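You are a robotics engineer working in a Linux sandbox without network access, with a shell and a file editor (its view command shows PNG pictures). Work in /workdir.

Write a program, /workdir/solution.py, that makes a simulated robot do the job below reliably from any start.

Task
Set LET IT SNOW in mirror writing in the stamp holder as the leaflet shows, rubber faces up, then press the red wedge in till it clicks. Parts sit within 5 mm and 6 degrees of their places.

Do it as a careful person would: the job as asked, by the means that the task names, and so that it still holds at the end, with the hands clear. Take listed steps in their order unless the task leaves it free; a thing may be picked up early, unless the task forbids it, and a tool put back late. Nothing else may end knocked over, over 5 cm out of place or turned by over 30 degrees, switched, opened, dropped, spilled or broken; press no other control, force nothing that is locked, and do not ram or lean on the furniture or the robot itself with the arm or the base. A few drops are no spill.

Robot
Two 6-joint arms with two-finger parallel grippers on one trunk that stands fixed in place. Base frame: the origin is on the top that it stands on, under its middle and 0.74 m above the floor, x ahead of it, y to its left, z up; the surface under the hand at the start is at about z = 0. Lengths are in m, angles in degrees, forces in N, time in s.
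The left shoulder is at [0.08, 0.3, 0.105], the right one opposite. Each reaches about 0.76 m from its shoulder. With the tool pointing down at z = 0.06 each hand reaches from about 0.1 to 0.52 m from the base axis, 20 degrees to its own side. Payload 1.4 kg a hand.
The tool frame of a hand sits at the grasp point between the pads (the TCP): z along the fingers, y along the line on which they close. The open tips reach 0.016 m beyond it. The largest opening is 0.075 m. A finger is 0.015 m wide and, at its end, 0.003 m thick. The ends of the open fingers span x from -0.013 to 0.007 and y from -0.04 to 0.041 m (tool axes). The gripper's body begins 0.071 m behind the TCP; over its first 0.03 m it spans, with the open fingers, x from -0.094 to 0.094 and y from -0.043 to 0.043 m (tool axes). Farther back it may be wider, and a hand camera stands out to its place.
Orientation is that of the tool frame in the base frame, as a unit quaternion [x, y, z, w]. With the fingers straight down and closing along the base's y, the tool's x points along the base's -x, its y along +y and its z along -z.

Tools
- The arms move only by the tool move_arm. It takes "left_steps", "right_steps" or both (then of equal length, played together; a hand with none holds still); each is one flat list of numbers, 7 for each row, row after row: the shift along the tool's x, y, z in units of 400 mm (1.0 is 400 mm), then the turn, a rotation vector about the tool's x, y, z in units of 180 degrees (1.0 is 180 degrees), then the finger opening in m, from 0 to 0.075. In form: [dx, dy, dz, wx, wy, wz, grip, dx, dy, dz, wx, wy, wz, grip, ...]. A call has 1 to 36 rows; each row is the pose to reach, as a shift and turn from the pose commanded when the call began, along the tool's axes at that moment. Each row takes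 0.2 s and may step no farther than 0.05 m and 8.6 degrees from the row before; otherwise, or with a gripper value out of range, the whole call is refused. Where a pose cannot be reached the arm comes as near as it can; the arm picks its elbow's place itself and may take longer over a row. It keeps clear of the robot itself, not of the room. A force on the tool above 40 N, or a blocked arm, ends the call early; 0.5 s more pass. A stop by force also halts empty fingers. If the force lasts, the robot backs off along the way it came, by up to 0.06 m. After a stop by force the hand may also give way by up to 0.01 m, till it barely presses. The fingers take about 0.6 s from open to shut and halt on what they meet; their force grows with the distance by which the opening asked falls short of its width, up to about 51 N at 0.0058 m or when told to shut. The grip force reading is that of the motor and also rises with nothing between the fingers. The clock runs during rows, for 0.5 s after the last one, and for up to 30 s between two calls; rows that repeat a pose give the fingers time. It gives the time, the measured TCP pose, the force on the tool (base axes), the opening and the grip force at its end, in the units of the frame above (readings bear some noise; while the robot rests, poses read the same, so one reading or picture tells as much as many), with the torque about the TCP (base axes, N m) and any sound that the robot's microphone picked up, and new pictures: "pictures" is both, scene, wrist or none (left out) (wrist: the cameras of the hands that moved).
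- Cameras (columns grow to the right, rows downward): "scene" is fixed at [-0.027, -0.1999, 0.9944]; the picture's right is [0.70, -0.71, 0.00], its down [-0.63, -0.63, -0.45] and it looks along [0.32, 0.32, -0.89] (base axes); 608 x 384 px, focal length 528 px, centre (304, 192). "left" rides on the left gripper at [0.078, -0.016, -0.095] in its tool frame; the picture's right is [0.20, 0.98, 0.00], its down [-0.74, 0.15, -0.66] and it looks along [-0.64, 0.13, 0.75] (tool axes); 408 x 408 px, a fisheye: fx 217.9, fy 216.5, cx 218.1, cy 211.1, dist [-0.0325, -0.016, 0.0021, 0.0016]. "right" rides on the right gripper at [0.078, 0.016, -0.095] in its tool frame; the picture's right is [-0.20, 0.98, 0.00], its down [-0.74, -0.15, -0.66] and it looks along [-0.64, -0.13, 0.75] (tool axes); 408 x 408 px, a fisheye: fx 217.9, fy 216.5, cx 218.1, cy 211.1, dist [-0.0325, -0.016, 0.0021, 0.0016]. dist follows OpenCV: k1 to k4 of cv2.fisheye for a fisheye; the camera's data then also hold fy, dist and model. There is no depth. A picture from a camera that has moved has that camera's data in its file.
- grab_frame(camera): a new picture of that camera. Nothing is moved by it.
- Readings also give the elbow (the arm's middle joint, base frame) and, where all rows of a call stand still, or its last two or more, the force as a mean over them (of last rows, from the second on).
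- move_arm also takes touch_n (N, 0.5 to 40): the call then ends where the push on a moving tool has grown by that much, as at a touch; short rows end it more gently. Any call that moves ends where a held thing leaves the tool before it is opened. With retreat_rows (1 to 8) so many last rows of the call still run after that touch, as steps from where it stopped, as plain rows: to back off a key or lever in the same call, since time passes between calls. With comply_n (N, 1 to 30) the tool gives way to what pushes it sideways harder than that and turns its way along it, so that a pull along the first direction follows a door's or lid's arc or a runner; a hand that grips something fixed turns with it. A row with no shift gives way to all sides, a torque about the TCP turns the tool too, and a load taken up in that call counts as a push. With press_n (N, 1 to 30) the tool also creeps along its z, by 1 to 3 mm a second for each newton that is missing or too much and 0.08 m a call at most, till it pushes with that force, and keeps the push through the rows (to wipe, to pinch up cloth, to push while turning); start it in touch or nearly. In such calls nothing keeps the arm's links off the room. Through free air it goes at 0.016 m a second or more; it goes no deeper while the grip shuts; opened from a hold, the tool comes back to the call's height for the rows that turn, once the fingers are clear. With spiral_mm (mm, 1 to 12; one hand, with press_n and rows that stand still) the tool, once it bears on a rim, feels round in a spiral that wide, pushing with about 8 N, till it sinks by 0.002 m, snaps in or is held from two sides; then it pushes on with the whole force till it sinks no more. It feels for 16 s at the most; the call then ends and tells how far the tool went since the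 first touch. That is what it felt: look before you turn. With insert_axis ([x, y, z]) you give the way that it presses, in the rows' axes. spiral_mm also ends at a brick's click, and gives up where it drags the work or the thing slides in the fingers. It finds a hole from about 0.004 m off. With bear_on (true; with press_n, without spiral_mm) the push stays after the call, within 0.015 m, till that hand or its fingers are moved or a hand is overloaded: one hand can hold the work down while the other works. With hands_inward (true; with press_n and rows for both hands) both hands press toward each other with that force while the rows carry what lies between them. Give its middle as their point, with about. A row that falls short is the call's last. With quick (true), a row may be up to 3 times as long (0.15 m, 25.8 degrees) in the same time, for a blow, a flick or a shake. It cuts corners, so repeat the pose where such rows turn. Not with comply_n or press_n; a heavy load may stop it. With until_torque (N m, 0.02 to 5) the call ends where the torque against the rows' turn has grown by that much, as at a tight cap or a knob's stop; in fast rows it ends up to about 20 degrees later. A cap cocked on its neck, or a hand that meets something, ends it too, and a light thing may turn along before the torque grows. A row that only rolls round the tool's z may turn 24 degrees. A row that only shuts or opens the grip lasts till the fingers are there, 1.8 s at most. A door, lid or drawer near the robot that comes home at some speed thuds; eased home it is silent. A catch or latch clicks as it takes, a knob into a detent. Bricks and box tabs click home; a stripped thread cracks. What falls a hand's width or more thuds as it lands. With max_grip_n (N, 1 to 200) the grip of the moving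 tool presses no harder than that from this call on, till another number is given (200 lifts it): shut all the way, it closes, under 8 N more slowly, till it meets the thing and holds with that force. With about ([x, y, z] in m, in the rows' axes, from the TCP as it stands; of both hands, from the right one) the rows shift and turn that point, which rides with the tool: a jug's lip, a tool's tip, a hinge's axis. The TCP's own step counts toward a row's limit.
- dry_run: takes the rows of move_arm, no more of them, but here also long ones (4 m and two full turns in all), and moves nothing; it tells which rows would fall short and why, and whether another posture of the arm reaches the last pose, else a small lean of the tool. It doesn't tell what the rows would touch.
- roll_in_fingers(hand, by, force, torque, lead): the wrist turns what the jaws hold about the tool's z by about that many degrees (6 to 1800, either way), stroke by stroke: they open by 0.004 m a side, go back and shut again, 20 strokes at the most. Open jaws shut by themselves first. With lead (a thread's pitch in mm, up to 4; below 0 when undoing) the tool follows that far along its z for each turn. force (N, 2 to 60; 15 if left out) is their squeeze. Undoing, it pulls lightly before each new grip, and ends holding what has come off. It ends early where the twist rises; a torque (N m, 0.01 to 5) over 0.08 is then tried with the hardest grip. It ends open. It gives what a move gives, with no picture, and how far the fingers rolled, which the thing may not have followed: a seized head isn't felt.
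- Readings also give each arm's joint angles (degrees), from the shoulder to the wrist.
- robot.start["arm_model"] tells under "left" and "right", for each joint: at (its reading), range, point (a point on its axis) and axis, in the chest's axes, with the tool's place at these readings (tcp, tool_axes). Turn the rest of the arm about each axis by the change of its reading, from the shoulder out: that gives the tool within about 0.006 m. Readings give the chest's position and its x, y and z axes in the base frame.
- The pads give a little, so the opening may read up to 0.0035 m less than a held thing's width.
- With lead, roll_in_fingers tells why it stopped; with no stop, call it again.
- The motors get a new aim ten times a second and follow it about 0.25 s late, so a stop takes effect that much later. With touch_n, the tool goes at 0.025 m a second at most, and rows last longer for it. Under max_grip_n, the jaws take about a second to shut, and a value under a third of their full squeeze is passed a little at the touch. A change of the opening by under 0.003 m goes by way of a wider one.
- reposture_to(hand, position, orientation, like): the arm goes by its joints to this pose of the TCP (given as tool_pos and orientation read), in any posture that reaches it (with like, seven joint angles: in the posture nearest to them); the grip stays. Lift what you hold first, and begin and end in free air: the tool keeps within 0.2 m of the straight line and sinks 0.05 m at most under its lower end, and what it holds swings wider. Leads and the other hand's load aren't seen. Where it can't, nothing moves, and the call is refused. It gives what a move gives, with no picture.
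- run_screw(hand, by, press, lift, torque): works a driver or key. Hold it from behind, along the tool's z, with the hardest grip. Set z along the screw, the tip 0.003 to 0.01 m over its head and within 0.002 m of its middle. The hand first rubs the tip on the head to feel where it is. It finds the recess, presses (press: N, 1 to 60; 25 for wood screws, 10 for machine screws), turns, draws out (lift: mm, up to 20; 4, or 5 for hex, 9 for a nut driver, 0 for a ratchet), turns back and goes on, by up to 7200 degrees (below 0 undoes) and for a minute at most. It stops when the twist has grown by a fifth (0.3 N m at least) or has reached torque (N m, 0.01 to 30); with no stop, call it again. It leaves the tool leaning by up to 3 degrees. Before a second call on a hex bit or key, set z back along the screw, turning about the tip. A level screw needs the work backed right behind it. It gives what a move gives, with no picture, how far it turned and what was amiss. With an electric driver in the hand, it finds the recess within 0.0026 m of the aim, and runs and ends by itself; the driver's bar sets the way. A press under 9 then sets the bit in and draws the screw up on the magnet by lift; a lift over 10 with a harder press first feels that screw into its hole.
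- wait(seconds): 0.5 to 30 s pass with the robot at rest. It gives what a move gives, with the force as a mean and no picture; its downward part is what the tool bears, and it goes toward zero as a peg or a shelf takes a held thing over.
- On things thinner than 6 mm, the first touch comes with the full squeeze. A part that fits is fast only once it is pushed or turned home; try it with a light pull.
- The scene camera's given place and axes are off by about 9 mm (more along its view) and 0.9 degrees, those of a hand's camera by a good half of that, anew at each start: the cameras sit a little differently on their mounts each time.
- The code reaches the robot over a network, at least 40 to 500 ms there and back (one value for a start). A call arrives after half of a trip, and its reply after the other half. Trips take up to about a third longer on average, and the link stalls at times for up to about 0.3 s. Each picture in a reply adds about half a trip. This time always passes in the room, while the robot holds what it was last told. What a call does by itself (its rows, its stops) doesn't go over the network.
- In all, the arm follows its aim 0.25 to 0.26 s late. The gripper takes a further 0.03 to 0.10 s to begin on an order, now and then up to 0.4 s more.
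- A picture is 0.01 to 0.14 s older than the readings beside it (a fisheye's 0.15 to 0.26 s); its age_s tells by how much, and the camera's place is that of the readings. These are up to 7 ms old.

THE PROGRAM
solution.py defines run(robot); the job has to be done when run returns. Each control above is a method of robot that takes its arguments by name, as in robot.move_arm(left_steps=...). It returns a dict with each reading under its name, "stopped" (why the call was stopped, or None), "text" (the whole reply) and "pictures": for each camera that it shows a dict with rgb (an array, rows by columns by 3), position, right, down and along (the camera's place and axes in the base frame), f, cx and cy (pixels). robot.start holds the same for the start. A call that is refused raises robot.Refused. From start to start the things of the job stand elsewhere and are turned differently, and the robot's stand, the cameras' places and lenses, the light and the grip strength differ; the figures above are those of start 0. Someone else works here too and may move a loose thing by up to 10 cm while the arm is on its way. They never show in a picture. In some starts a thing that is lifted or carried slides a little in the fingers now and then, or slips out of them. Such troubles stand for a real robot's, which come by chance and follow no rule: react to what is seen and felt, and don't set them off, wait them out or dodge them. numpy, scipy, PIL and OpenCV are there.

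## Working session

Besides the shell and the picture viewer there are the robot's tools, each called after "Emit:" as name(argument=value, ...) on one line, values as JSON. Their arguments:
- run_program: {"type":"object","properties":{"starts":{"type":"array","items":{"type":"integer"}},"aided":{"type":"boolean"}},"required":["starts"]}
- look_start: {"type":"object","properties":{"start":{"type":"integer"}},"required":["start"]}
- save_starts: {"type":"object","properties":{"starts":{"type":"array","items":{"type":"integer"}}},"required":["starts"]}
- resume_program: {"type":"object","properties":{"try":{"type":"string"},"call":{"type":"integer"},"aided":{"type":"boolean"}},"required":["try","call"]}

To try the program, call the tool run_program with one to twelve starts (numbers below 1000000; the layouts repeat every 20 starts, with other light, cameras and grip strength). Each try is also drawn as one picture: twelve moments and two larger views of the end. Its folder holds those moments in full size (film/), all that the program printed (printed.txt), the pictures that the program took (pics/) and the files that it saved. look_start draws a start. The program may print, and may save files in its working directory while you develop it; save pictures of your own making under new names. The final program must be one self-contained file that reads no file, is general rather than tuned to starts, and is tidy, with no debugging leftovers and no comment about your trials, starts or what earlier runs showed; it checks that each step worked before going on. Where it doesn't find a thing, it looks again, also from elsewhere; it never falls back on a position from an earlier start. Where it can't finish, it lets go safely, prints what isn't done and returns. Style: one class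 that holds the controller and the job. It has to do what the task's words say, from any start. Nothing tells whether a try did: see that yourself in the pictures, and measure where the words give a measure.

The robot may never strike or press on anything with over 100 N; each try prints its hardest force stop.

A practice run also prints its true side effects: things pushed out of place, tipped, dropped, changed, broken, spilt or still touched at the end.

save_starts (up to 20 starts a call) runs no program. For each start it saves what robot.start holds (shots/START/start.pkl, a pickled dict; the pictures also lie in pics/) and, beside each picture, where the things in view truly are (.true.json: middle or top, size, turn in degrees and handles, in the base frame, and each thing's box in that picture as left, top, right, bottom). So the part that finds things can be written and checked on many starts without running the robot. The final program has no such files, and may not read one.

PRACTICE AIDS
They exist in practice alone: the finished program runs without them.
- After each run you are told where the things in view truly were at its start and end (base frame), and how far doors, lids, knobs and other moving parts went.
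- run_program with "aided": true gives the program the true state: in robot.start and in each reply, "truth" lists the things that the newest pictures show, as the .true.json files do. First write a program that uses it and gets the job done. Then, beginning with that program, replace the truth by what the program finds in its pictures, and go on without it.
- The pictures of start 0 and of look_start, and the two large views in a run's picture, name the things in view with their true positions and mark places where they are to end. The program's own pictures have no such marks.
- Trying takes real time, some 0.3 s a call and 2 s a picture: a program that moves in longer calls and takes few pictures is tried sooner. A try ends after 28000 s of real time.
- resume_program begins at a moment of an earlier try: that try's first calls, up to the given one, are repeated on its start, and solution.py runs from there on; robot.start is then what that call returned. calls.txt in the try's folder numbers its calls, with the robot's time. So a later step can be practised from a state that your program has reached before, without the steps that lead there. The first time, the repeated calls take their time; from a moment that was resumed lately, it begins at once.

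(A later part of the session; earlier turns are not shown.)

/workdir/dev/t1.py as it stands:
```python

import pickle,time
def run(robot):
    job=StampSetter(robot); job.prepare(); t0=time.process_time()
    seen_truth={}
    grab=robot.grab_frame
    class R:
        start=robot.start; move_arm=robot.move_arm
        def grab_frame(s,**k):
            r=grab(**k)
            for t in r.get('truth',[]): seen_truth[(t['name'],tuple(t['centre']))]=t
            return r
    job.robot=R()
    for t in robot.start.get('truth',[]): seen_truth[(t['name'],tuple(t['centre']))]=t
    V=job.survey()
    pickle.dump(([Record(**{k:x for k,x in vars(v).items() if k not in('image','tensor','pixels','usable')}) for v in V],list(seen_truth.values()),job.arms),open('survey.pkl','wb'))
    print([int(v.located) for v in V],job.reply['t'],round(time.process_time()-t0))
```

Emit:
run_program(starts=[0,1,3,4,7,8,9,12,14,16], aided=true)

```text
start 0: the program crashed; ended at 0 s after 0 calls; force stops 0; side effects: none; picture: runs/007_start0/film.png
truly, at the start (base frame, m): stamp holder middle [0.161, 0.08, 0.019], turned 105.0 degrees; letter w stamp middle [0.402, 0.404, 0.024], turned 139.0 degrees; letter o stamp middle [0.243, 0.35, 0.024], turned 114.0 degrees; letter n stamp middle [0.453, -0.127, 0.024], turned 84.0 degrees; letter s stamp middle [0.428, 0.187, 0.024], turned 48.0 degrees; snowflake stamp middle [0.433, 0.136, 0.024], turned 119.0 degrees; letter t stamp middle [0.365, -0.109, 0.024], turned -121.0 degrees; letter i stamp middle [0.461, -0.065, 0.024], turned -53.0 degrees; snowflake stamp middle [0.338, 0.392, 0.024], turned -103.0 degrees; letter t stamp middle [0.3, -0.001, 0.024], turned -124.0 degrees; letter e stamp middle [0.274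, 0.068, 0.024], turned 100.0 degrees; letter l stamp middle [0.291, 0.286, 0.024], turned -57.0 degrees; locking wedge middle [0.331, 0.065, 0.025], turned 146.0 degrees; letter h stamp middle [0.407, 0.352, 0.024], turned -89.0 degrees; letter a stamp middle [0.341, 0.14, 0.024], turned -89.0 degrees; blue project board middle [0.316, 0.14, 0.009], turned -89.0 degrees
truly, at the end (base frame, m): stamp holder middle [0.161, 0.08, 0.019], turned 105.0 degrees; letter w stamp middle [0.402, 0.404, 0.024], turned 139.0 degrees; letter o stamp middle [0.243, 0.35, 0.024], turned 114.0 degrees; letter n stamp middle [0.453, -0.127, 0.024], turned 84.0 degrees; letter s stamp middle [0.428, 0.187, 0.024], turned 48.0 degrees; snowflake stamp middle [0.433, 0.136, 0.024], turned 119.0 degrees; letter t stamp middle [0.365, -0.109, 0.024], turned -121.0 degrees; letter i stamp middle [0.461, -0.065, 0.024], turned -53.0 degrees; snowflake stamp middle [0.338, 0.392, 0.024], turned -103.0 degrees; letter t stamp middle [0.3, -0.001, 0.024], turned -124.0 degrees; letter e stamp middle [0.274, 0.068, 0.024], turned 100.0 degrees; letter l stamp middle [0.291, 0.286, 0.024], turned -57.0 degrees; locking wedge middle [0.331, 0.065, 0.025], turned 146.0 degrees; letter h stamp middle [0.407, 0.352, 0.024], turned -89.0 degrees; letter a stamp middle [0.341, 0.14, 0.024], turned -89.0 degrees; blue project board middle [0.316, 0.14, 0.009], turned -89.0 degrees
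Traceback (most recent call last):
  File "solution.py", line 826, in run
    V=job.survey()
  File "solution.py", line 795, in survey
    self.travel(arm, goal)
    ~~~~~~~~~~~^^^^^^^^^^^
  File "solution.py", line 755, in travel
    return path is not None and self.drive(arm, joints_for(arm, np.array(path)))
                                ~~~~~~~~~~^^^^^^^^^^^^^^^^^^^^^^^^^^^^^^^^^^^^^^
  File "solution.py", line 717, in drive
    self.read(self.robot.move_arm(**{arm.side + "_steps": rows.ravel().tolist()}, **options))
              ~~~~~~~~~~~~~~~~~~~^^^^^^^^^^^^^^^^^^^^^^^^^^^^^^^^^^^^^^^^^^^^^^^^^^^^^^^^^^^
TypeError: Robot.__getattr__.<locals>.call() takes 0 positional arguments but 1 was given

start 1: the program crashed; ended at 0 s after 0 calls; force stops 0; side effects: none; picture: runs/007_start1/film.png
truly, at the start (base frame, m): stamp holder middle [0.305, 0.078, 0.021], turned -89.0 degrees; letter w stamp middle [0.364, -0.046, 0.024], turned 118.0 degrees; letter o stamp middle [0.202, -0.05, 0.015], turned -80.0 degrees; letter n stamp middle [0.466, -0.197, 0.024], turned 58.0 degrees; letter s stamp middle [0.348, -0.109, 0.024], turned -143.0 degrees; snowflake stamp middle [0.457, 0.155, 0.024], turned 54.0 degrees; letter t stamp middle [0.244, -0.088, 0.024], turned 114.0 degrees; letter i stamp middle [0.239, 0.076, 0.024], turned -162.0 degrees; snowflake stamp middle [0.493, 0.057, 0.024], turned -99.0 degrees; letter t stamp middle [0.443, 0.198, 0.024], turned 175.0 degrees; letter e stamp middle [0.188, -0.015, 0.01], turned 38.0 degrees; letter l stamp middle [0.256, -0.144, 0.024], turned 173.0 degrees; locking wedge middle [0.443, 0.062, 0.025], turned 101.0 degrees; letter h stamp middle [0.459, 0.29, 0.024], turned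 -89.0 degrees; letter a stamp middle [0.39, 0.079, 0.024], turned -89.0 degrees; blue project board middle [0.365, 0.079, 0.009], turned -89.0 degrees
truly, at the end (base frame, m): stamp holder middle [0.305, 0.078, 0.021], turned -89.0 degrees; letter w stamp middle [0.364, -0.046, 0.024], turned 118.0 degrees; letter o stamp middle [0.202, -0.05, 0.015], turned -80.0 degrees; letter n stamp middle [0.466, -0.197, 0.024], turned 58.0 degrees; letter s stamp middle [0.348, -0.109, 0.024], turned -143.0 degrees; snowflake stamp middle [0.457, 0.155, 0.024], turned 54.0 degrees; letter t stamp middle [0.244, -0.088, 0.024], turned 114.0 degrees; letter i stamp middle [0.239, 0.076, 0.024], turned -162.0 degrees; snowflake stamp middle [0.493, 0.057, 0.024], turned -99.0 degrees; letter t stamp middle [0.443, 0.198, 0.024], turned 175.0 degrees; letter e stamp middle [0.188, -0.015, 0.01], turned 38.0 degrees; letter l stamp middle [0.256, -0.144, 0.024], turned 173.0 degrees; locking wedge middle [0.443, 0.062, 0.025], turned 101.0 degrees; letter h stamp middle [0.459, 0.29, 0.024], turned -89.0 degrees; letter a stamp middle [0.39, 0.079, 0.024], turned -89.0 degrees; blue project board middle [0.365, 0.079, 0.009], turned -89.0 degrees
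Traceback (most recent call last):
  File "solution.py", line 826, in run
    V=job.survey()
  File "solution.py", line 795, in survey
    self.travel(arm, goal)
    ~~~~~~~~~~~^^^^^^^^^^^
  File "solution.py", line 755, in travel
    return path is not None and self.drive(arm, joints_for(arm, np.array(path)))
                                ~~~~~~~~~~^^^^^^^^^^^^^^^^^^^^^^^^^^^^^^^^^^^^^^
  File "solution.py", line 717, in drive
    self.read(self.robot.move_arm(**{arm.side + "_steps": rows.ravel().tolist()}, **options))
              ~~~~~~~~~~~~~~~~~~~^^^^^^^^^^^^^^^^^^^^^^^^^^^^^^^^^^^^^^^^^^^^^^^^^^^^^^^^^^^
TypeError: Robot.__getattr__.<locals>.call() takes 0 positional arguments but 1 was given

start 3: the program crashed; ended at 0 s after 0 calls; force stops 0; side effects: none; picture: runs/007_start3/film.png
truly, at the start (base frame, m): stamp holder middle [0.281, 0.086, 0.021], turned -100.0 degrees; letter w stamp middle [0.381, 0.026, 0.024], turned 127.0 degrees; letter o stamp middle [0.36, -0.084, 0.024], turned 126.0 degrees; letter n stamp middle [0.493, 0.105, 0.024], turned -139.0 degrees; letter s stamp middle [0.246, -0.195, 0.024], turned 172.0 degrees; snowflake stamp middle [0.361, 0.297, 0.024], turned -117.0 degrees; letter t stamp middle [0.48, -0.142, 0.024], turned -103.0 degrees; letter i stamp middle [0.388, 0.197, 0.024], turned 20.0 degrees; snowflake stamp middle [0.372, 0.372, 0.024], turned 44.0 degrees; letter t stamp middle [0.368, -0.159, 0.024], turned 95.0 degrees; letter e stamp middle [0.421, -0.072, 0.024], turned -71.0 degrees; letter l stamp middle [0.339, -0.271, 0.01], turned -116.0 degrees; locking wedge middle [0.263, -0.115, 0.025], turned 146.0 degrees; letter h stamp middle [0.465, 0.28, 0.024], turned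 -90.0 degrees; letter a stamp middle [0.395, 0.07, 0.024], turned -90.0 degrees; blue project board middle [0.37, 0.07, 0.009], turned -90.0 degrees
truly, at the end (base frame, m): stamp holder middle [0.281, 0.086, 0.021], turned -100.0 degrees; letter w stamp middle [0.381, 0.026, 0.024], turned 127.0 degrees; letter o stamp middle [0.36, -0.084, 0.024], turned 126.0 degrees; letter n stamp middle [0.493, 0.105, 0.024], turned -139.0 degrees; letter s stamp middle [0.246, -0.195, 0.024], turned 172.0 degrees; snowflake stamp middle [0.361, 0.297, 0.024], turned -117.0 degrees; letter t stamp middle [0.48, -0.142, 0.024], turned -103.0 degrees; letter i stamp middle [0.388, 0.197, 0.024], turned 20.0 degrees; snowflake stamp middle [0.372, 0.372, 0.024], turned 44.0 degrees; letter t stamp middle [0.368, -0.159, 0.024], turned 95.0 degrees; letter e stamp middle [0.421, -0.072, 0.024], turned -71.0 degrees; letter l stamp middle [0.339, -0.271, 0.01], turned -116.0 degrees; locking wedge middle [0.263, -0.115, 0.025], turned 146.0 degrees; letter h stamp middle [0.465, 0.28, 0.024], turned -90.0 degrees; letter a stamp middle [0.395, 0.07, 0.024], turned -90.0 degrees; blue project board middle [0.37, 0.07, 0.009], turned -90.0 degrees
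Traceback (most recent call last):
  File "solution.py", line 826, in run
    V=job.survey()
  File "solution.py", line 795, in survey
    self.travel(arm, goal)
    ~~~~~~~~~~~^^^^^^^^^^^
  File "solution.py", line 755, in travel
    return path is not None and self.drive(arm, joints_for(arm, np.array(path)))
                                ~~~~~~~~~~^^^^^^^^^^^^^^^^^^^^^^^^^^^^^^^^^^^^^^
  File "solution.py", line 717, in drive
    self.read(self.robot.move_arm(**{arm.side + "_steps": rows.ravel().tolist()}, **options))
              ~~~~~~~~~~~~~~~~~~~^^^^^^^^^^^^^^^^^^^^^^^^^^^^^^^^^^^^^^^^^^^^^^^^^^^^^^^^^^^
TypeError: Robot.__getattr__.<locals>.call() takes 0 positional arguments but 1 was given

start 4: the program crashed; ended at 0 s after 0 calls; force stops 0; side effects: none; picture: runs/007_start4/film.png
truly, at the start (base frame, m): stamp holder middle [0.312, 0.165, 0.021], turned -99.0 degrees; letter w stamp middle [0.283, -0.028, 0.024], turned -155.0 degrees; letter o stamp middle [0.426, 0.204, 0.024], turned -13.0 degrees; letter n stamp middle [0.258, -0.077, 0.024], turned -64.0 degrees; letter s stamp middle [0.304, -0.178, 0.024], turned -39.0 degrees; snowflake stamp middle [0.481, 0.127, 0.024], turned -174.0 degrees; letter t stamp middle [0.393, -0.19, 0.024], turned 174.0 degrees; letter i stamp middle [0.423, 0.251, 0.024], turned -176.0 degrees; snowflake stamp middle [0.498, 0.169, 0.024], turned 178.0 degrees; letter t stamp middle [0.42, -0.239, 0.024], turned -21.0 degrees; letter e stamp middle [0.186, 0.097, 0.012], turned 94.0 degrees; letter l stamp middle [0.489, 0.052, 0.024], turned -179.0 degrees; locking wedge middle [0.478, -0.075, 0.025], turned -128.0 degrees; letter h stamp middle [0.465, 0.28, 0.024], turned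 -90.0 degrees; letter a stamp middle [0.395, 0.07, 0.024], turned -90.0 degrees; blue project board middle [0.37, 0.07, 0.009], turned -90.0 degrees
truly, at the end (base frame, m): stamp holder middle [0.312, 0.165, 0.021], turned -99.0 degrees; letter w stamp middle [0.283, -0.028, 0.024], turned -155.0 degrees; letter o stamp middle [0.426, 0.204, 0.024], turned -13.0 degrees; letter n stamp middle [0.258, -0.077, 0.024], turned -64.0 degrees; letter s stamp middle [0.304, -0.178, 0.024], turned -39.0 degrees; snowflake stamp middle [0.481, 0.127, 0.024], turned -174.0 degrees; letter t stamp middle [0.393, -0.19, 0.024], turned 174.0 degrees; letter i stamp middle [0.423, 0.251, 0.024], turned -176.0 degrees; snowflake stamp middle [0.498, 0.169, 0.024], turned 178.0 degrees; letter t stamp middle [0.42, -0.239, 0.024], turned -21.0 degrees; letter e stamp middle [0.186, 0.097, 0.012], turned 94.0 degrees; letter l stamp middle [0.489, 0.052, 0.024], turned -179.0 degrees; locking wedge middle [0.478, -0.075, 0.025], turned -128.0 degrees; letter h stamp middle [0.465, 0.28, 0.024], turned -90.0 degrees; letter a stamp middle [0.395, 0.07, 0.024], turned -90.0 degrees; blue project board middle [0.37, 0.07, 0.009], turned -90.0 degrees
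Traceback (most recent call last):
  File "solution.py", line 826, in run
    V=job.survey()
  File "solution.py", line 795, in survey
    self.travel(arm, goal)
    ~~~~~~~~~~~^^^^^^^^^^^
  File "solution.py", line 755, in travel
    return path is not None and self.drive(arm, joints_for(arm, np.array(path)))
                                ~~~~~~~~~~^^^^^^^^^^^^^^^^^^^^^^^^^^^^^^^^^^^^^^
  File "solution.py", line 717, in drive
    self.read(self.robot.move_arm(**{arm.side + "_steps": rows.ravel().tolist()}, **options))
              ~~~~~~~~~~~~~~~~~~~^^^^^^^^^^^^^^^^^^^^^^^^^^^^^^^^^^^^^^^^^^^^^^^^^^^^^^^^^^^
TypeError: Robot.__getattr__.<locals>.call() takes 0 positional arguments but 1 was given

start 7: the program crashed; ended at 0 s after 0 calls; force stops 0; side effects: none; picture: runs/007_start7/film.png
truly, at the start (base frame, m): stamp holder middle [0.256, 0.3, 0.021], turned -71.0 degrees; letter w stamp middle [0.414, 0.205, 0.024], turned 83.0 degrees; letter o stamp middle [0.194, 0.068, 0.01], turned -71.0 degrees; letter n stamp middle [0.488, 0.278, 0.024], turned 130.0 degrees; letter s stamp middle [0.489, -0.111, 0.024], turned -76.0 degrees; snowflake stamp middle [0.493, 0.138, 0.024], turned 100.0 degrees; letter t stamp middle [0.373, -0.099, 0.024], turned 160.0 degrees; letter i stamp middle [0.312, -0.007, 0.024], turned 63.0 degrees; snowflake stamp middle [0.419, 0.118, 0.024], turned 56.0 degrees; letter t stamp middle [0.366, 0.1, 0.024], turned 19.0 degrees; letter e stamp middle [0.465, 0.424, 0.024], turned 149.0 degrees; letter l stamp middle [0.262, -0.014, 0.024], turned -99.0 degrees; locking wedge middle [0.207, -0.159, 0.016], turned -21.0 degrees; letter h stamp middle [0.465, 0.38, 0.024], turned -90.0 degrees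; letter a stamp middle [0.395, 0.17, 0.024], turned -90.0 degrees; blue project board middle [0.37, 0.17, 0.009], turned -90.0 degrees
truly, at the end (base frame, m): stamp holder middle [0.256, 0.3, 0.021], turned -71.0 degrees; letter w stamp middle [0.414, 0.205, 0.024], turned 83.0 degrees; letter o stamp middle [0.194, 0.068, 0.01], turned -71.0 degrees; letter n stamp middle [0.488, 0.278, 0.024], turned 130.0 degrees; letter s stamp middle [0.489, -0.111, 0.024], turned -76.0 degrees; snowflake stamp middle [0.493, 0.138, 0.024], turned 100.0 degrees; letter t stamp middle [0.373, -0.099, 0.024], turned 160.0 degrees; letter i stamp middle [0.312, -0.007, 0.024], turned 63.0 degrees; snowflake stamp middle [0.419, 0.118, 0.024], turned 56.0 degrees; letter t stamp middle [0.366, 0.1, 0.024], turned 19.0 degrees; letter e stamp middle [0.465, 0.424, 0.024], turned 149.0 degrees; letter l stamp middle [0.262, -0.014, 0.024], turned -99.0 degrees; locking wedge middle [0.207, -0.159, 0.016], turned -21.0 degrees; letter h stamp middle [0.465, 0.38, 0.024], turned -90.0 degrees; letter a stamp middle [0.395, 0.17, 0.024], turned -90.0 degrees; blue project board middle [0.37, 0.17, 0.009], turned -90.0 degrees
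Traceback (most recent call last):
  File "solution.py", line 826, in run
    V=job.survey()
  File "solution.py", line 795, in survey
    self.travel(arm, goal)
    ~~~~~~~~~~~^^^^^^^^^^^
  File "solution.py", line 755, in travel
    return path is not None and self.drive(arm, joints_for(arm, np.array(path)))
                                ~~~~~~~~~~^^^^^^^^^^^^^^^^^^^^^^^^^^^^^^^^^^^^^^
  File "solution.py", line 717, in drive
    self.read(self.robot.move_arm(**{arm.side + "_steps": rows.ravel().tolist()}, **options))
              ~~~~~~~~~~~~~~~~~~~^^^^^^^^^^^^^^^^^^^^^^^^^^^^^^^^^^^^^^^^^^^^^^^^^^^^^^^^^^^
TypeError: Robot.__getattr__.<locals>.call() takes 0 positional arguments but 1 was given

start 8: the program crashed; ended at 0 s after 0 calls; force stops 0; side effects: none; picture: runs/007_start8/film.png
truly, at the start (base frame, m): stamp holder middle [0.247, 0.143, 0.021], turned 77.0 degrees; letter w stamp middle [0.48, 0.016, 0.024], turned -178.0 degrees; letter o stamp middle [0.456, 0.187, 0.024], turned -72.0 degrees; letter n stamp middle [0.41, -0.111, 0.024], turned -158.0 degrees; letter s stamp middle [0.19, -0.06, 0.01], turned 110.0 degrees; snowflake stamp middle [0.435, 0.101, 0.024], turned 83.0 degrees; letter t stamp middle [0.542, -0.229, 0.015], turned 146.0 degrees; letter i stamp middle [0.413, 0.147, 0.024], turned 39.0 degrees; snowflake stamp middle [0.354, 0.252, 0.024], turned -107.0 degrees; letter t stamp middle [0.338, -0.038, 0.024], turned -152.0 degrees; letter e stamp middle [0.426, 0.352, 0.024], turned 113.0 degrees; letter l stamp middle [0.297, -0.217, 0.024], turned 8.0 degrees; locking wedge middle [0.497, -0.067, 0.025], turned 57.0 degrees; letter h stamp middle [0.465, 0.28, 0.024], turned -90.0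 degrees; letter a stamp middle [0.395, 0.07, 0.024], turned -90.0 degrees; blue project board middle [0.37, 0.07, 0.009], turned -90.0 degrees
truly, at the end (base frame, m): stamp holder middle [0.247, 0.143, 0.021], turned 77.0 degrees; letter w stamp middle [0.48, 0.016, 0.024], turned -178.0 degrees; letter o stamp middle [0.456, 0.187, 0.024], turned -72.0 degrees; letter n stamp middle [0.41, -0.111, 0.024], turned -158.0 degrees; letter s stamp middle [0.19, -0.06, 0.01], turned 110.0 degrees; snowflake stamp middle [0.435, 0.101, 0.024], turned 83.0 degrees; letter t stamp middle [0.542, -0.229, 0.015], turned 146.0 degrees; letter i stamp middle [0.413, 0.147, 0.024], turned 39.0 degrees; snowflake stamp middle [0.354, 0.252, 0.024], turned -107.0 degrees; letter t stamp middle [0.338, -0.038, 0.024], turned -152.0 degrees; letter e stamp middle [0.426, 0.352, 0.024], turned 113.0 degrees; letter l stamp middle [0.297, -0.217, 0.024], turned 8.0 degrees; locking wedge middle [0.497, -0.067, 0.025], turned 57.0 degrees; letter h stamp middle [0.465, 0.28, 0.024], turned -90.0 degrees; letter a stamp middle [0.395, 0.07, 0.024], turned -90.0 degrees; blue project board middle [0.37, 0.07, 0.009], turned -90.0 degrees
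Traceback (most recent call last):
  File "solution.py", line 826, in run
    V=job.survey()
  File "solution.py", line 795, in survey
    self.travel(arm, goal)
    ~~~~~~~~~~~^^^^^^^^^^^
  File "solution.py", line 755, in travel
    return path is not None and self.drive(arm, joints_for(arm, np.array(path)))
                                ~~~~~~~~~~^^^^^^^^^^^^^^^^^^^^^^^^^^^^^^^^^^^^^^
  File "solution.py", line 717, in drive
    self.read(self.robot.move_arm(**{arm.side + "_steps": rows.ravel().tolist()}, **options))
              ~~~~~~~~~~~~~~~~~~~^^^^^^^^^^^^^^^^^^^^^^^^^^^^^^^^^^^^^^^^^^^^^^^^^^^^^^^^^^^
TypeError: Robot.__getattr__.<locals>.call() takes 0 positional arguments but 1 was given

start 9: the program crashed; ended at 0 s after 0 calls; force stops 0; side effects: none; picture: runs/007_start9/film.png
truly, at the start (base frame, m): stamp holder middle [0.251, 0.146, 0.019], turned -9.0 degrees; letter w stamp middle [0.471, 0.069, 0.024], turned 30.0 degrees; letter o stamp middle [0.348, -0.136, 0.024], turned -6.0 degrees; letter n stamp middle [0.435, -0.258, 0.015], turned 47.0 degrees; letter s stamp middle [0.236, -0.143, 0.024], turned 70.0 degrees; snowflake stamp middle [0.297, 0.232, 0.024], turned -88.0 degrees; letter t stamp middle [0.358, -0.075, 0.024], turned 10.0 degrees; letter i stamp middle [0.465, 0.178, 0.024], turned -133.0 degrees; snowflake stamp middle [0.304, 0.284, 0.024], turned 175.0 degrees; letter t stamp middle [0.414, -0.127, 0.024], turned -122.0 degrees; letter e stamp middle [0.292, -0.099, 0.024], turned -79.0 degrees; letter l stamp middle [0.227, 0.063, 0.024], turned -133.0 degrees; locking wedge middle [0.464, -0.13, 0.025], turned -78.0 degrees; letter h stamp middle [0.465, 0.28, 0.024], turned -90.0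 degrees; letter a stamp middle [0.395, 0.07, 0.024], turned -90.0 degrees; blue project board middle [0.37, 0.07, 0.009], turned -90.0 degrees
truly, at the end (base frame, m): stamp holder middle [0.251, 0.146, 0.019], turned -9.0 degrees; letter w stamp middle [0.471, 0.069, 0.024], turned 30.0 degrees; letter o stamp middle [0.348, -0.136, 0.024], turned -6.0 degrees; letter n stamp middle [0.435, -0.258, 0.015], turned 47.0 degrees; letter s stamp middle [0.236, -0.143, 0.024], turned 70.0 degrees; snowflake stamp middle [0.297, 0.232, 0.024], turned -88.0 degrees; letter t stamp middle [0.358, -0.075, 0.024], turned 10.0 degrees; letter i stamp middle [0.465, 0.178, 0.024], turned -133.0 degrees; snowflake stamp middle [0.304, 0.284, 0.024], turned 175.0 degrees; letter t stamp middle [0.414, -0.127, 0.024], turned -122.0 degrees; letter e stamp middle [0.292, -0.099, 0.024], turned -79.0 degrees; letter l stamp middle [0.227, 0.063, 0.024], turned -133.0 degrees; locking wedge middle [0.464, -0.13, 0.025], turned -78.0 degrees; letter h stamp middle [0.465, 0.28, 0.024], turned -90.0 degrees; letter a stamp middle [0.395, 0.07, 0.024], turned -90.0 degrees; blue project board middle [0.37, 0.07, 0.009], turned -90.0 degrees
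Traceback (most recent call last):
  File "solution.py", line 826, in run
    V=job.survey()
  File "solution.py", line 795, in survey
    self.travel(arm, goal)
    ~~~~~~~~~~~^^^^^^^^^^^
  File "solution.py", line 755, in travel
    return path is not None and self.drive(arm, joints_for(arm, np.array(path)))
                                ~~~~~~~~~~^^^^^^^^^^^^^^^^^^^^^^^^^^^^^^^^^^^^^^
  File "solution.py", line 717, in drive
    self.read(self.robot.move_arm(**{arm.side + "_steps": rows.ravel().tolist()}, **options))
              ~~~~~~~~~~~~~~~~~~~^^^^^^^^^^^^^^^^^^^^^^^^^^^^^^^^^^^^^^^^^^^^^^^^^^^^^^^^^^^
TypeError: Robot.__getattr__.<locals>.call() takes 0 positional arguments but 1 was given

start 12: the program crashed; ended at 0 s after 0 calls; force stops 0; side effects: none; picture: runs/007_start12/film.png
truly, at the start (base frame, m): stamp holder middle [0.26, 0.17, 0.021], turned -90.0 degrees; letter w stamp middle [0.429, 0.276, 0.024], turned -84.0 degrees; letter o stamp middle [0.273, 0.414, 0.024], turned 77.0 degrees; letter n stamp middle [0.44, 0.18, 0.024], turned -126.0 degrees; letter s stamp middle [0.437, -0.068, 0.024], turned 172.0 degrees; snowflake stamp middle [0.386, 0.343, 0.024], turned 117.0 degrees; letter t stamp middle [0.362, -0.107, 0.024], turned 17.0 degrees; letter i stamp middle [0.182, 0.138, 0.024], turned 149.0 degrees; snowflake stamp middle [0.379, 0.029, 0.024], turned -147.0 degrees; letter t stamp middle [0.194, 0.196, 0.024], turned -154.0 degrees; letter e stamp middle [0.359, -0.02, 0.024], turned 22.0 degrees; letter l stamp middle [0.267, 0.368, 0.024], turned -39.0 degrees; locking wedge middle [0.133, -0.05, 0.008], turned 14.0 degrees; letter h stamp middle [0.415, 0.38, 0.024], turned -90.0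 degrees; letter a stamp middle [0.345, 0.17, 0.024], turned -90.0 degrees; blue project board middle [0.32, 0.17, 0.009], turned -90.0 degrees
truly, at the end (base frame, m): stamp holder middle [0.26, 0.17, 0.021], turned -90.0 degrees; letter w stamp middle [0.429, 0.276, 0.024], turned -84.0 degrees; letter o stamp middle [0.273, 0.414, 0.024], turned 77.0 degrees; letter n stamp middle [0.44, 0.18, 0.024], turned -126.0 degrees; letter s stamp middle [0.437, -0.068, 0.024], turned 172.0 degrees; snowflake stamp middle [0.386, 0.343, 0.024], turned 117.0 degrees; letter t stamp middle [0.362, -0.107, 0.024], turned 17.0 degrees; letter i stamp middle [0.182, 0.138, 0.024], turned 149.0 degrees; snowflake stamp middle [0.379, 0.029, 0.024], turned -147.0 degrees; letter t stamp middle [0.194, 0.196, 0.024], turned -154.0 degrees; letter e stamp middle [0.359, -0.02, 0.024], turned 22.0 degrees; letter l stamp middle [0.267, 0.368, 0.024], turned -39.0 degrees; locking wedge middle [0.133, -0.05, 0.008], turned 14.0 degrees; letter h stamp middle [0.415, 0.38, 0.024], turned -90.0 degrees; letter a stamp middle [0.345, 0.17, 0.024], turned -90.0 degrees; blue project board middle [0.32, 0.17, 0.009], turned -90.0 degrees
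Traceback (most recent call last):
  File "solution.py", line 826, in run
    V=job.survey()
  File "solution.py", line 795, in survey
    self.travel(arm, goal)
    ~~~~~~~~~~~^^^^^^^^^^^
  File "solution.py", line 755, in travel
    return path is not None and self.drive(arm, joints_for(arm, np.array(path)))
                                ~~~~~~~~~~^^^^^^^^^^^^^^^^^^^^^^^^^^^^^^^^^^^^^^
  File "solution.py", line 717, in drive
    self.read(self.robot.move_arm(**{arm.side + "_steps": rows.ravel().tolist()}, **options))
              ~~~~~~~~~~~~~~~~~~~^^^^^^^^^^^^^^^^^^^^^^^^^^^^^^^^^^^^^^^^^^^^^^^^^^^^^^^^^^^
TypeError: Robot.__getattr__.<locals>.call() takes 0 positional arguments but 1 was given

start 14: the program crashed; ended at 0 s after 0 calls; force stops 0; side effects: none; picture: runs/007_start14/film.png
truly, at the start (base frame, m): stamp holder middle [0.31, 0.22, 0.021], turned -90.0 degrees; letter w stamp middle [0.431, 0.083, 0.024], turned -69.0 degrees; letter o stamp middle [0.336, 0.407, 0.024], turned 62.0 degrees; letter n stamp middle [0.247, 0.152, 0.024], turned 89.0 degrees; letter s stamp middle [0.466, -0.066, 0.024], turned 144.0 degrees; snowflake stamp middle [0.465, 0.223, 0.024], turned -8.0 degrees; letter t stamp middle [0.344, -0.08, 0.024], turned -46.0 degrees; letter i stamp middle [0.264, 0.045, 0.024], turned -146.0 degrees; snowflake stamp middle [0.393, 0.506, 0.024], turned -91.0 degrees; letter t stamp middle [0.509, 0.043, 0.024], turned -155.0 degrees; letter e stamp middle [0.256, 0.341, 0.024], turned 10.0 degrees; letter l stamp middle [0.24, 0.193, 0.024], turned -166.0 degrees; locking wedge middle [0.255, 0.252, 0.025], turned 8.0 degrees; letter a stamp middle [0.395, 0.22, 0.024], turned -90.0 degrees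; blue project board middle [0.37, 0.22, 0.009], turned -90.0 degrees; letter h stamp middle [0.465, 0.43, 0.024], turned -90.0 degrees
truly, at the end (base frame, m): stamp holder middle [0.31, 0.22, 0.021], turned -90.0 degrees; letter w stamp middle [0.431, 0.083, 0.024], turned -69.0 degrees; letter o stamp middle [0.336, 0.407, 0.024], turned 62.0 degrees; letter n stamp middle [0.247, 0.152, 0.024], turned 89.0 degrees; letter s stamp middle [0.466, -0.066, 0.024], turned 144.0 degrees; snowflake stamp middle [0.465, 0.223, 0.024], turned -8.0 degrees; letter t stamp middle [0.344, -0.08, 0.024], turned -46.0 degrees; letter i stamp middle [0.264, 0.045, 0.024], turned -146.0 degrees; snowflake stamp middle [0.393, 0.506, 0.024], turned -91.0 degrees; letter t stamp middle [0.509, 0.043, 0.024], turned -155.0 degrees; letter e stamp middle [0.256, 0.341, 0.024], turned 10.0 degrees; letter l stamp middle [0.24, 0.193, 0.024], turned -166.0 degrees; locking wedge middle [0.255, 0.252, 0.025], turned 8.0 degrees; letter a stamp middle [0.395, 0.22, 0.024], turned -90.0 degrees; blue project board middle [0.37, 0.22, 0.009], turned -90.0 degrees; letter h stamp middle [0.465, 0.43, 0.024], turned -90.0 degrees
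Traceback (most recent call last):
  File "solution.py", line 826, in run
    V=job.survey()
  File "solution.py", line 795, in survey
    self.travel(arm, goal)
    ~~~~~~~~~~~^^^^^^^^^^^
  File "solution.py", line 755, in travel
    return path is not None and self.drive(arm, joints_for(arm, np.array(path)))
                                ~~~~~~~~~~^^^^^^^^^^^^^^^^^^^^^^^^^^^^^^^^^^^^^^
  File "solution.py", line 717, in drive
    self.read(self.robot.move_arm(**{arm.side + "_steps": rows.ravel().tolist()}, **options))
              ~~~~~~~~~~~~~~~~~~~^^^^^^^^^^^^^^^^^^^^^^^^^^^^^^^^^^^^^^^^^^^^^^^^^^^^^^^^^^^
TypeError: Robot.__getattr__.<locals>.call() takes 0 positional arguments but 1 was given

start 16: the program crashed; ended at 0 s after 0 calls; force stops 0; side effects: none; picture: runs/007_start16/film.png
truly, at the start (base frame, m): stamp holder middle [0.198, 0.124, 0.02], turned 59.0 degrees; letter w stamp middle [0.293, -0.092, 0.024], turned 157.0 degrees; letter o stamp middle [0.403, 0.389, 0.024], turned -127.0 degrees; letter n stamp middle [0.385, -0.078, 0.024], turned 96.0 degrees; letter s stamp middle [0.557, -0.123, 0.015], turned -101.0 degrees; snowflake stamp middle [0.388, 0.077, 0.024], turned 46.0 degrees; letter t stamp middle [0.404, 0.012, 0.024], turned 20.0 degrees; letter i stamp middle [0.45, -0.167, 0.024], turned 124.0 degrees; snowflake stamp middle [0.312, 0.287, 0.024], turned -86.0 degrees; letter t stamp middle [0.344, -0.143, 0.024], turned -173.0 degrees; letter e stamp middle [0.416, 0.174, 0.024], turned 18.0 degrees; letter l stamp middle [0.461, -0.077, 0.024], turned 180.0 degrees; locking wedge middle [0.291, -0.141, 0.025], turned 7.0 degrees; letter h stamp middle [0.408, 0.324, 0.024], turned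 -89.0 degrees; letter a stamp middle [0.341, 0.113, 0.024], turned -89.0 degrees; blue project board middle [0.316, 0.112, 0.009], turned -89.0 degrees
truly, at the end (base frame, m): stamp holder middle [0.198, 0.124, 0.02], turned 59.0 degrees; letter w stamp middle [0.293, -0.092, 0.024], turned 157.0 degrees; letter o stamp middle [0.403, 0.389, 0.024], turned -127.0 degrees; letter n stamp middle [0.385, -0.078, 0.024], turned 96.0 degrees; letter s stamp middle [0.557, -0.123, 0.015], turned -101.0 degrees; snowflake stamp middle [0.388, 0.077, 0.024], turned 46.0 degrees; letter t stamp middle [0.404, 0.012, 0.024], turned 20.0 degrees; letter i stamp middle [0.45, -0.167, 0.024], turned 124.0 degrees; snowflake stamp middle [0.312, 0.287, 0.024], turned -86.0 degrees; letter t stamp middle [0.344, -0.143, 0.024], turned -173.0 degrees; letter e stamp middle [0.416, 0.174, 0.024], turned 18.0 degrees; letter l stamp middle [0.461, -0.077, 0.024], turned 180.0 degrees; locking wedge middle [0.291, -0.141, 0.025], turned 7.0 degrees; letter h stamp middle [0.408, 0.324, 0.024], turned -89.0 degrees; letter a stamp middle [0.341, 0.113, 0.024], turned -89.0 degrees; blue project board middle [0.316, 0.112, 0.009], turned -89.0 degrees
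Traceback (most recent call last):
  File "solution.py", line 826, in run
    V=job.survey()
  File "solution.py", line 795, in survey
    self.travel(arm, goal)
    ~~~~~~~~~~~^^^^^^^^^^^
  File "solution.py", line 755, in travel
    return path is not None and self.drive(arm, joints_for(arm, np.array(path)))
                                ~~~~~~~~~~^^^^^^^^^^^^^^^^^^^^^^^^^^^^^^^^^^^^^^
  File "solution.py", line 717, in drive
    self.read(self.robot.move_arm(**{arm.side + "_steps": rows.ravel().tolist()}, **options))
              ~~~~~~~~~~~~~~~~~~~^^^^^^^^^^^^^^^^^^^^^^^^^^^^^^^^^^^^^^^^^^^^^^^^^^^^^^^^^^^
TypeError: Robot.__getattr__.<locals>.call() takes 0 positional arguments but 1 was given
```

```bash
cd /workdir/dev; rm -rf ../runs/007_*; sed -i 's/start=robot.start; move_arm=robot.move_arm/start=robot.start; move_arm=staticmethod(robot.move_arm)/' t1.py; cat p[0-9]_*.py t1.py > ../solution.py
```

```text
(no output)
```

Emit:
run_program(starts=[0], aided=true)

```text
start 0: the program ran to its end; ended at 34 s after 17 calls; force stops 0; side effects: none; picture: runs/008_start0/film.png
truly, at the start (base frame, m): stamp holder middle [0.161, 0.08, 0.019], turned 105.0 degrees; letter w stamp middle [0.402, 0.404, 0.024], turned 139.0 degrees; letter o stamp middle [0.243, 0.35, 0.024], turned 114.0 degrees; letter n stamp middle [0.453, -0.127, 0.024], turned 84.0 degrees; letter s stamp middle [0.428, 0.187, 0.024], turned 48.0 degrees; snowflake stamp middle [0.433, 0.136, 0.024], turned 119.0 degrees; letter t stamp middle [0.365, -0.109, 0.024], turned -121.0 degrees; letter i stamp middle [0.461, -0.065, 0.024], turned -53.0 degrees; snowflake stamp middle [0.338, 0.392, 0.024], turned -103.0 degrees; letter t stamp middle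 [0.3, -0.001, 0.024], turned -124.0 degrees; letter e stamp middle [0.274, 0.068, 0.024], turned 100.0 degrees; letter l stamp middle [0.291, 0.286, 0.024], turned -57.0 degrees; locking wedge middle [0.331, 0.065, 0.025], turned 146.0 degrees; letter h stamp middle [0.407, 0.352, 0.024], turned -89.0 degrees; letter a stamp middle [0.341, 0.14, 0.024], turned -89.0 degrees; blue project board middle [0.316, 0.14, 0.009], turned -89.0 degrees
truly, at the end (base frame, m): stamp holder middle [0.161, 0.08, 0.019], turned 105.0 degrees; letter w stamp middle [0.402, 0.404, 0.024], turned 139.0 degrees; letter o stamp middle [0.243, 0.35, 0.024], turned 114.0 degrees; letter n stamp middle [0.453, -0.127, 0.024], turned 84.0 degrees; letter s stamp middle [0.428, 0.187, 0.024], turned 48.0 degrees; snowflake stamp middle [0.433, 0.136, 0.024], turned 119.0 degrees; letter t stamp middle [0.365, -0.109, 0.024], turned -121.0 degrees; letter i stamp middle [0.461, -0.065, 0.024], turned -53.0 degrees; snowflake stamp middle [0.338, 0.392, 0.024], turned -103.0 degrees; letter t stamp middle [0.3, -0.001, 0.024], turned -124.0 degrees; letter e stamp middle [0.274, 0.068, 0.024], turned 100.0 degrees; letter l stamp middle [0.291, 0.286, 0.024], turned -57.0 degrees; locking wedge middle [0.331, 0.065, 0.025], turned 146.0 degrees; blue project board middle [0.316, 0.14, 0.009], turned -89.0 degrees; letter a stamp middle [0.341, 0.14, 0.024], turned -89.0 degrees; letter h stamp middle [0.407, 0.352, 0.024], turned -89.0 degrees
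[1, 1, 1, 1, 1, 1, 1, 1] 33.5 4
```

Emit:
run_program(starts=[1,3,4,8,9,12], aided=true)

```text
start 1: the program ran to its end; ended at 34 s after 17 calls; force stops 0; side effects: none; picture: runs/009_start1/film.png
truly, at the start (base frame, m): stamp holder middle [0.305, 0.078, 0.021], turned -89.0 degrees; letter w stamp middle [0.364, -0.046, 0.024], turned 118.0 degrees; letter o stamp middle [0.202, -0.05, 0.015], turned -80.0 degrees; letter n stamp middle [0.466, -0.197, 0.024], turned 58.0 degrees; letter s stamp middle [0.348, -0.109, 0.024], turned -143.0 degrees; snowflake stamp middle [0.457, 0.155, 0.024], turned 54.0 degrees; letter t stamp middle [0.244, -0.088, 0.024], turned 114.0 degrees; letter i stamp middle [0.239, 0.076, 0.024], turned -162.0 degrees; snowflake stamp middle [0.493, 0.057, 0.024], turned -99.0 degrees; letter t stamp middle [0.443, 0.198, 0.024], turned 175.0 degrees; letter e stamp middle [0.188, -0.015, 0.01], turned 38.0 degrees; letter l stamp middle [0.256, -0.144, 0.024], turned 173.0 degrees; locking wedge middle [0.443, 0.062, 0.025], turned 101.0 degrees; letter h stamp middle [0.459, 0.29, 0.024], turned -89.0 degrees; letter a stamp middle [0.39, 0.079, 0.024], turned -89.0 degrees; blue project board middle [0.365, 0.079, 0.009], turned -89.0 degrees
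truly, at the end (base frame, m): stamp holder middle [0.305, 0.078, 0.021], turned -89.0 degrees; letter w stamp middle [0.364, -0.046, 0.024], turned 118.0 degrees; letter o stamp middle [0.202, -0.05, 0.015], turned -80.0 degrees; letter n stamp middle [0.466, -0.197, 0.024], turned 58.0 degrees; letter s stamp middle [0.348, -0.109, 0.024], turned -143.0 degrees; snowflake stamp middle [0.457, 0.155, 0.024], turned 54.0 degrees; letter t stamp middle [0.244, -0.088, 0.024], turned 114.0 degrees; letter i stamp middle [0.239, 0.076, 0.024], turned -162.0 degrees; snowflake stamp middle [0.493, 0.057, 0.024], turned -99.0 degrees; letter t stamp middle [0.443, 0.198, 0.024], turned 175.0 degrees; letter e stamp middle [0.188, -0.015, 0.01], turned 38.0 degrees; letter l stamp middle [0.256, -0.144, 0.024], turned 173.0 degrees; locking wedge middle [0.443, 0.062, 0.025], turned 101.0 degrees; blue project board middle [0.365, 0.079, 0.009], turned -89.0 degrees; letter a stamp middle [0.39, 0.079, 0.024], turned -89.0 degrees; letter h stamp middle [0.459, 0.29, 0.024], turned -89.0 degrees
[1, 1, 1, 1, 1, 1, 1, 1] 33.1 4

start 3: the program ran to its end; ended at 28 s after 17 calls; force stops 0; side effects: none; picture: runs/009_start3/film.png
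truly, at the start (base frame, m): stamp holder middle [0.281, 0.086, 0.021], turned -100.0 degrees; letter w stamp middle [0.381, 0.026, 0.024], turned 127.0 degrees; letter o stamp middle [0.36, -0.084, 0.024], turned 126.0 degrees; letter n stamp middle [0.493, 0.105, 0.024], turned -139.0 degrees; letter s stamp middle [0.246, -0.195, 0.024], turned 172.0 degrees; snowflake stamp middle [0.361, 0.297, 0.024], turned -117.0 degrees; letter t stamp middle [0.48, -0.142, 0.024], turned -103.0 degrees; letter i stamp middle [0.388, 0.197, 0.024], turned 20.0 degrees; snowflake stamp middle [0.372, 0.372, 0.024], turned 44.0 degrees; letter t stamp middle [0.368, -0.159, 0.024], turned 95.0 degrees; letter e stamp middle [0.421, -0.072, 0.024], turned -71.0 degrees; letter l stamp middle [0.339, -0.271, 0.01], turned -116.0 degrees; locking wedge middle [0.263, -0.115, 0.025], turned 146.0 degrees; letter h stamp middle [0.465, 0.28, 0.024], turned -90.0 degrees; letter a stamp middle [0.395, 0.07, 0.024], turned -90.0 degrees; blue project board middle [0.37, 0.07, 0.009], turned -90.0 degrees
truly, at the end (base frame, m): stamp holder middle [0.281, 0.086, 0.021], turned -100.0 degrees; letter w stamp middle [0.381, 0.026, 0.024], turned 127.0 degrees; letter o stamp middle [0.36, -0.084, 0.024], turned 126.0 degrees; letter n stamp middle [0.493, 0.105, 0.024], turned -139.0 degrees; letter s stamp middle [0.246, -0.195, 0.024], turned 172.0 degrees; snowflake stamp middle [0.361, 0.297, 0.024], turned -117.0 degrees; letter t stamp middle [0.48, -0.142, 0.024], turned -103.0 degrees; letter i stamp middle [0.388, 0.197, 0.024], turned 20.0 degrees; snowflake stamp middle [0.372, 0.372, 0.024], turned 44.0 degrees; letter t stamp middle [0.368, -0.159, 0.024], turned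 95.0 degrees; letter e stamp middle [0.421, -0.072, 0.024], turned -71.0 degrees; locking wedge middle [0.263, -0.115, 0.025], turned 146.0 degrees; blue project board middle [0.37, 0.07, 0.009], turned -90.0 degrees; letter a stamp middle [0.395, 0.07, 0.024], turned -90.0 degrees; letter h stamp middle [0.465, 0.28, 0.024], turned -90.0 degrees; greeting stamp leaflet middle [0.637, 0.07, 0.133], turned -90.0 degrees
[1, 1, 1, 1, 1, 1, 1, 1] 28.1 4

start 4: the program ran to its end; ended at 27 s after 17 calls; force stops 0; side effects: none; picture: runs/009_start4/film.png
truly, at the start (base frame, m): stamp holder middle [0.312, 0.165, 0.021], turned -99.0 degrees; letter w stamp middle [0.283, -0.028, 0.024], turned -155.0 degrees; letter o stamp middle [0.426, 0.204, 0.024], turned -13.0 degrees; letter n stamp middle [0.258, -0.077, 0.024], turned -64.0 degrees; letter s stamp middle [0.304, -0.178, 0.024], turned -39.0 degrees; snowflake stamp middle [0.481, 0.127, 0.024], turned -174.0 degrees; letter t stamp middle [0.393, -0.19, 0.024], turned 174.0 degrees; letter i stamp middle [0.423, 0.251, 0.024], turned -176.0 degrees; snowflake stamp middle [0.498, 0.169, 0.024], turned 178.0 degrees; letter t stamp middle [0.42, -0.239, 0.024], turned -21.0 degrees; letter e stamp middle [0.186, 0.097, 0.012], turned 94.0 degrees; letter l stamp middle [0.489, 0.052, 0.024], turned -179.0 degrees; locking wedge middle [0.478, -0.075, 0.025], turned -128.0 degrees; letter h stamp middle [0.465, 0.28, 0.024], turned -90.0 degrees; letter a stamp middle [0.395, 0.07, 0.024], turned -90.0 degrees; blue project board middle [0.37, 0.07, 0.009], turned -90.0 degrees
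truly, at the end (base frame, m): stamp holder middle [0.312, 0.165, 0.021], turned -99.0 degrees; letter w stamp middle [0.283, -0.028, 0.024], turned -155.0 degrees; letter o stamp middle [0.426, 0.204, 0.024], turned -13.0 degrees; letter n stamp middle [0.258, -0.077, 0.024], turned -64.0 degrees; letter s stamp middle [0.304, -0.178, 0.024], turned -39.0 degrees; snowflake stamp middle [0.481, 0.127, 0.024], turned -174.0 degrees; letter t stamp middle [0.393, -0.19, 0.024], turned 174.0 degrees; letter i stamp middle [0.423, 0.251, 0.024], turned -176.0 degrees; snowflake stamp middle [0.498, 0.169, 0.024], turned 178.0 degrees; letter t stamp middle [0.42, -0.239, 0.024], turned -21.0 degrees; letter e stamp middle [0.186, 0.097, 0.012], turned 94.0 degrees; letter l stamp middle [0.489, 0.052, 0.024], turned -179.0 degrees; blue project board middle [0.37, 0.07, 0.009], turned -90.0 degrees; letter a stamp middle [0.395, 0.07, 0.024], turned -90.0 degrees; letter h stamp middle [0.465, 0.28, 0.024], turned -90.0 degrees; greeting stamp leaflet middle [0.637, 0.07, 0.133], turned -90.0 degrees
[1, 1, 1, 1, 1, 1, 1, 1] 27.3 4

start 8: the program ran to its end; ended at 31 s after 17 calls; force stops 0; side effects: none; picture: runs/009_start8/film.png
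truly, at the start (base frame, m): stamp holder middle [0.247, 0.143, 0.021], turned 77.0 degrees; letter w stamp middle [0.48, 0.016, 0.024], turned -178.0 degrees; letter o stamp middle [0.456, 0.187, 0.024], turned -72.0 degrees; letter n stamp middle [0.41, -0.111, 0.024], turned -158.0 degrees; letter s stamp middle [0.19, -0.06, 0.01], turned 110.0 degrees; snowflake stamp middle [0.435, 0.101, 0.024], turned 83.0 degrees; letter t stamp middle [0.542, -0.229, 0.015], turned 146.0 degrees; letter i stamp middle [0.413, 0.147, 0.024], turned 39.0 degrees; snowflake stamp middle [0.354, 0.252, 0.024], turned -107.0 degrees; letter t stamp middle [0.338, -0.038, 0.024], turned -152.0 degrees; letter e stamp middle [0.426, 0.352, 0.024], turned 113.0 degrees; letter l stamp middle [0.297, -0.217, 0.024], turned 8.0 degrees; locking wedge middle [0.497, -0.067, 0.025], turned 57.0 degrees; letter h stamp middle [0.465, 0.28, 0.024], turned -90.0 degrees; letter a stamp middle [0.395, 0.07, 0.024], turned -90.0 degrees; blue project board middle [0.37, 0.07, 0.009], turned -90.0 degrees
truly, at the end (base frame, m): stamp holder middle [0.247, 0.143, 0.021], turned 77.0 degrees; letter w stamp middle [0.48, 0.016, 0.024], turned -178.0 degrees; letter o stamp middle [0.456, 0.187, 0.024], turned -72.0 degrees; letter n stamp middle [0.41, -0.111, 0.024], turned -158.0 degrees; letter s stamp middle [0.19, -0.06, 0.01], turned 110.0 degrees; snowflake stamp middle [0.435, 0.101, 0.024], turned 83.0 degrees; letter t stamp middle [0.542, -0.229, 0.015], turned 146.0 degrees; letter i stamp middle [0.413, 0.147, 0.024], turned 39.0 degrees; snowflake stamp middle [0.354, 0.252, 0.024], turned -107.0 degrees; letter t stamp middle [0.338, -0.038, 0.024], turned -152.0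 degrees; letter e stamp middle [0.426, 0.352, 0.024], turned 113.0 degrees; letter l stamp middle [0.297, -0.217, 0.024], turned 8.0 degrees; locking wedge middle [0.497, -0.067, 0.025], turned 57.0 degrees; blue project board middle [0.37, 0.07, 0.009], turned -90.0 degrees; letter a stamp middle [0.395, 0.07, 0.024], turned -90.0 degrees; letter h stamp middle [0.465, 0.28, 0.024], turned -90.0 degrees
[1, 1, 1, 1, 1, 1, 1, 1] 31.1 4

start 9: the program ran to its end; ended at 32 s after 17 calls; force stops 0; side effects: none; picture: runs/009_start9/film.png
truly, at the start (base frame, m): stamp holder middle [0.251, 0.146, 0.019], turned -9.0 degrees; letter w stamp middle [0.471, 0.069, 0.024], turned 30.0 degrees; letter o stamp middle [0.348, -0.136, 0.024], turned -6.0 degrees; letter n stamp middle [0.435, -0.258, 0.015], turned 47.0 degrees; letter s stamp middle [0.236, -0.143, 0.024], turned 70.0 degrees; snowflake stamp middle [0.297, 0.232, 0.024], turned -88.0 degrees; letter t stamp middle [0.358, -0.075, 0.024], turned 10.0 degrees; letter i stamp middle [0.465, 0.178, 0.024], turned -133.0 degrees; snowflake stamp middle [0.304, 0.284, 0.024], turned 175.0 degrees; letter t stamp middle [0.414, -0.127, 0.024], turned -122.0 degrees; letter e stamp middle [0.292, -0.099, 0.024], turned -79.0 degrees; letter l stamp middle [0.227, 0.063, 0.024], turned -133.0 degrees; locking wedge middle [0.464, -0.13, 0.025], turned -78.0 degrees; letter h stamp middle [0.465, 0.28, 0.024], turned -90.0 degrees; letter a stamp middle [0.395, 0.07, 0.024], turned -90.0 degrees; blue project board middle [0.37, 0.07, 0.009], turned -90.0 degrees
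truly, at the end (base frame, m): stamp holder middle [0.251, 0.146, 0.019], turned -9.0 degrees; letter w stamp middle [0.471, 0.069, 0.024], turned 30.0 degrees; letter o stamp middle [0.348, -0.136, 0.024], turned -6.0 degrees; letter s stamp middle [0.236, -0.143, 0.024], turned 70.0 degrees; snowflake stamp middle [0.297, 0.232, 0.024], turned -88.0 degrees; letter t stamp middle [0.358, -0.075, 0.024], turned 10.0 degrees; letter i stamp middle [0.465, 0.178, 0.024], turned -133.0 degrees; snowflake stamp middle [0.304, 0.284, 0.024], turned 175.0 degrees; letter t stamp middle [0.414, -0.127, 0.024], turned -122.0 degrees; letter e stamp middle [0.292, -0.099, 0.024], turned -79.0 degrees; letter l stamp middle [0.227, 0.063, 0.024], turned -133.0 degrees; locking wedge middle [0.464, -0.13, 0.025], turned -78.0 degrees; blue project board middle [0.37, 0.07, 0.009], turned -90.0 degrees; letter a stamp middle [0.395, 0.07, 0.024], turned -90.0 degrees; letter h stamp middle [0.465, 0.28, 0.024], turned -90.0 degrees; greeting stamp leaflet middle [0.646, 0.047, 0.133], turned -89.0 degrees
[1, 1, 1, 1, 1, 1, 1, 1] 31.9 4

start 12: the program ran to its end; ended at 32 s after 17 calls; force stops 0; side effects: none; picture: runs/009_start12/film.png
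truly, at the start (base frame, m): stamp holder middle [0.26, 0.17, 0.021], turned -90.0 degrees; letter w stamp middle [0.429, 0.276, 0.024], turned -84.0 degrees; letter o stamp middle [0.273, 0.414, 0.024], turned 77.0 degrees; letter n stamp middle [0.44, 0.18, 0.024], turned -126.0 degrees; letter s stamp middle [0.437, -0.068, 0.024], turned 172.0 degrees; snowflake stamp middle [0.386, 0.343, 0.024], turned 117.0 degrees; letter t stamp middle [0.362, -0.107, 0.024], turned 17.0 degrees; letter i stamp middle [0.182, 0.138, 0.024], turned 149.0 degrees; snowflake stamp middle [0.379, 0.029, 0.024], turned -147.0 degrees; letter t stamp middle [0.194, 0.196, 0.024], turned -154.0 degrees; letter e stamp middle [0.359, -0.02, 0.024], turned 22.0 degrees; letter l stamp middle [0.267, 0.368, 0.024], turned -39.0 degrees; locking wedge middle [0.133, -0.05, 0.008], turned 14.0 degrees; letter h stamp middle [0.415, 0.38, 0.024], turned -90.0 degrees; letter a stamp middle [0.345, 0.17, 0.024], turned -90.0 degrees; blue project board middle [0.32, 0.17, 0.009], turned -90.0 degrees
truly, at the end (base frame, m): stamp holder middle [0.26, 0.17, 0.021], turned -90.0 degrees; letter w stamp middle [0.429, 0.276, 0.024], turned -84.0 degrees; letter o stamp middle [0.273, 0.414, 0.024], turned 77.0 degrees; letter n stamp middle [0.44, 0.18, 0.024], turned -126.0 degrees; letter s stamp middle [0.437, -0.068, 0.024], turned 172.0 degrees; snowflake stamp middle [0.386, 0.343, 0.024], turned 117.0 degrees; letter t stamp middle [0.362, -0.107, 0.024], turned 17.0 degrees; letter i stamp middle [0.182, 0.138, 0.024], turned 149.0 degrees; snowflake stamp middle [0.379, 0.029, 0.024], turned -147.0 degrees; letter t stamp middle [0.194, 0.196, 0.024], turned -154.0 degrees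; letter e stamp middle [0.359, -0.02, 0.024], turned 22.0 degrees; letter l stamp middle [0.267, 0.368, 0.024], turned -39.0 degrees; locking wedge middle [0.133, -0.05, 0.008], turned 14.0 degrees; blue project board middle [0.32, 0.17, 0.009], turned -90.0 degrees; letter a stamp middle [0.345, 0.17, 0.024], turned -90.0 degrees; letter h stamp middle [0.415, 0.38, 0.024], turned -90.0 degrees
[1, 1, 1, 1, 1, 1, 1, 1] 31.6 4
```

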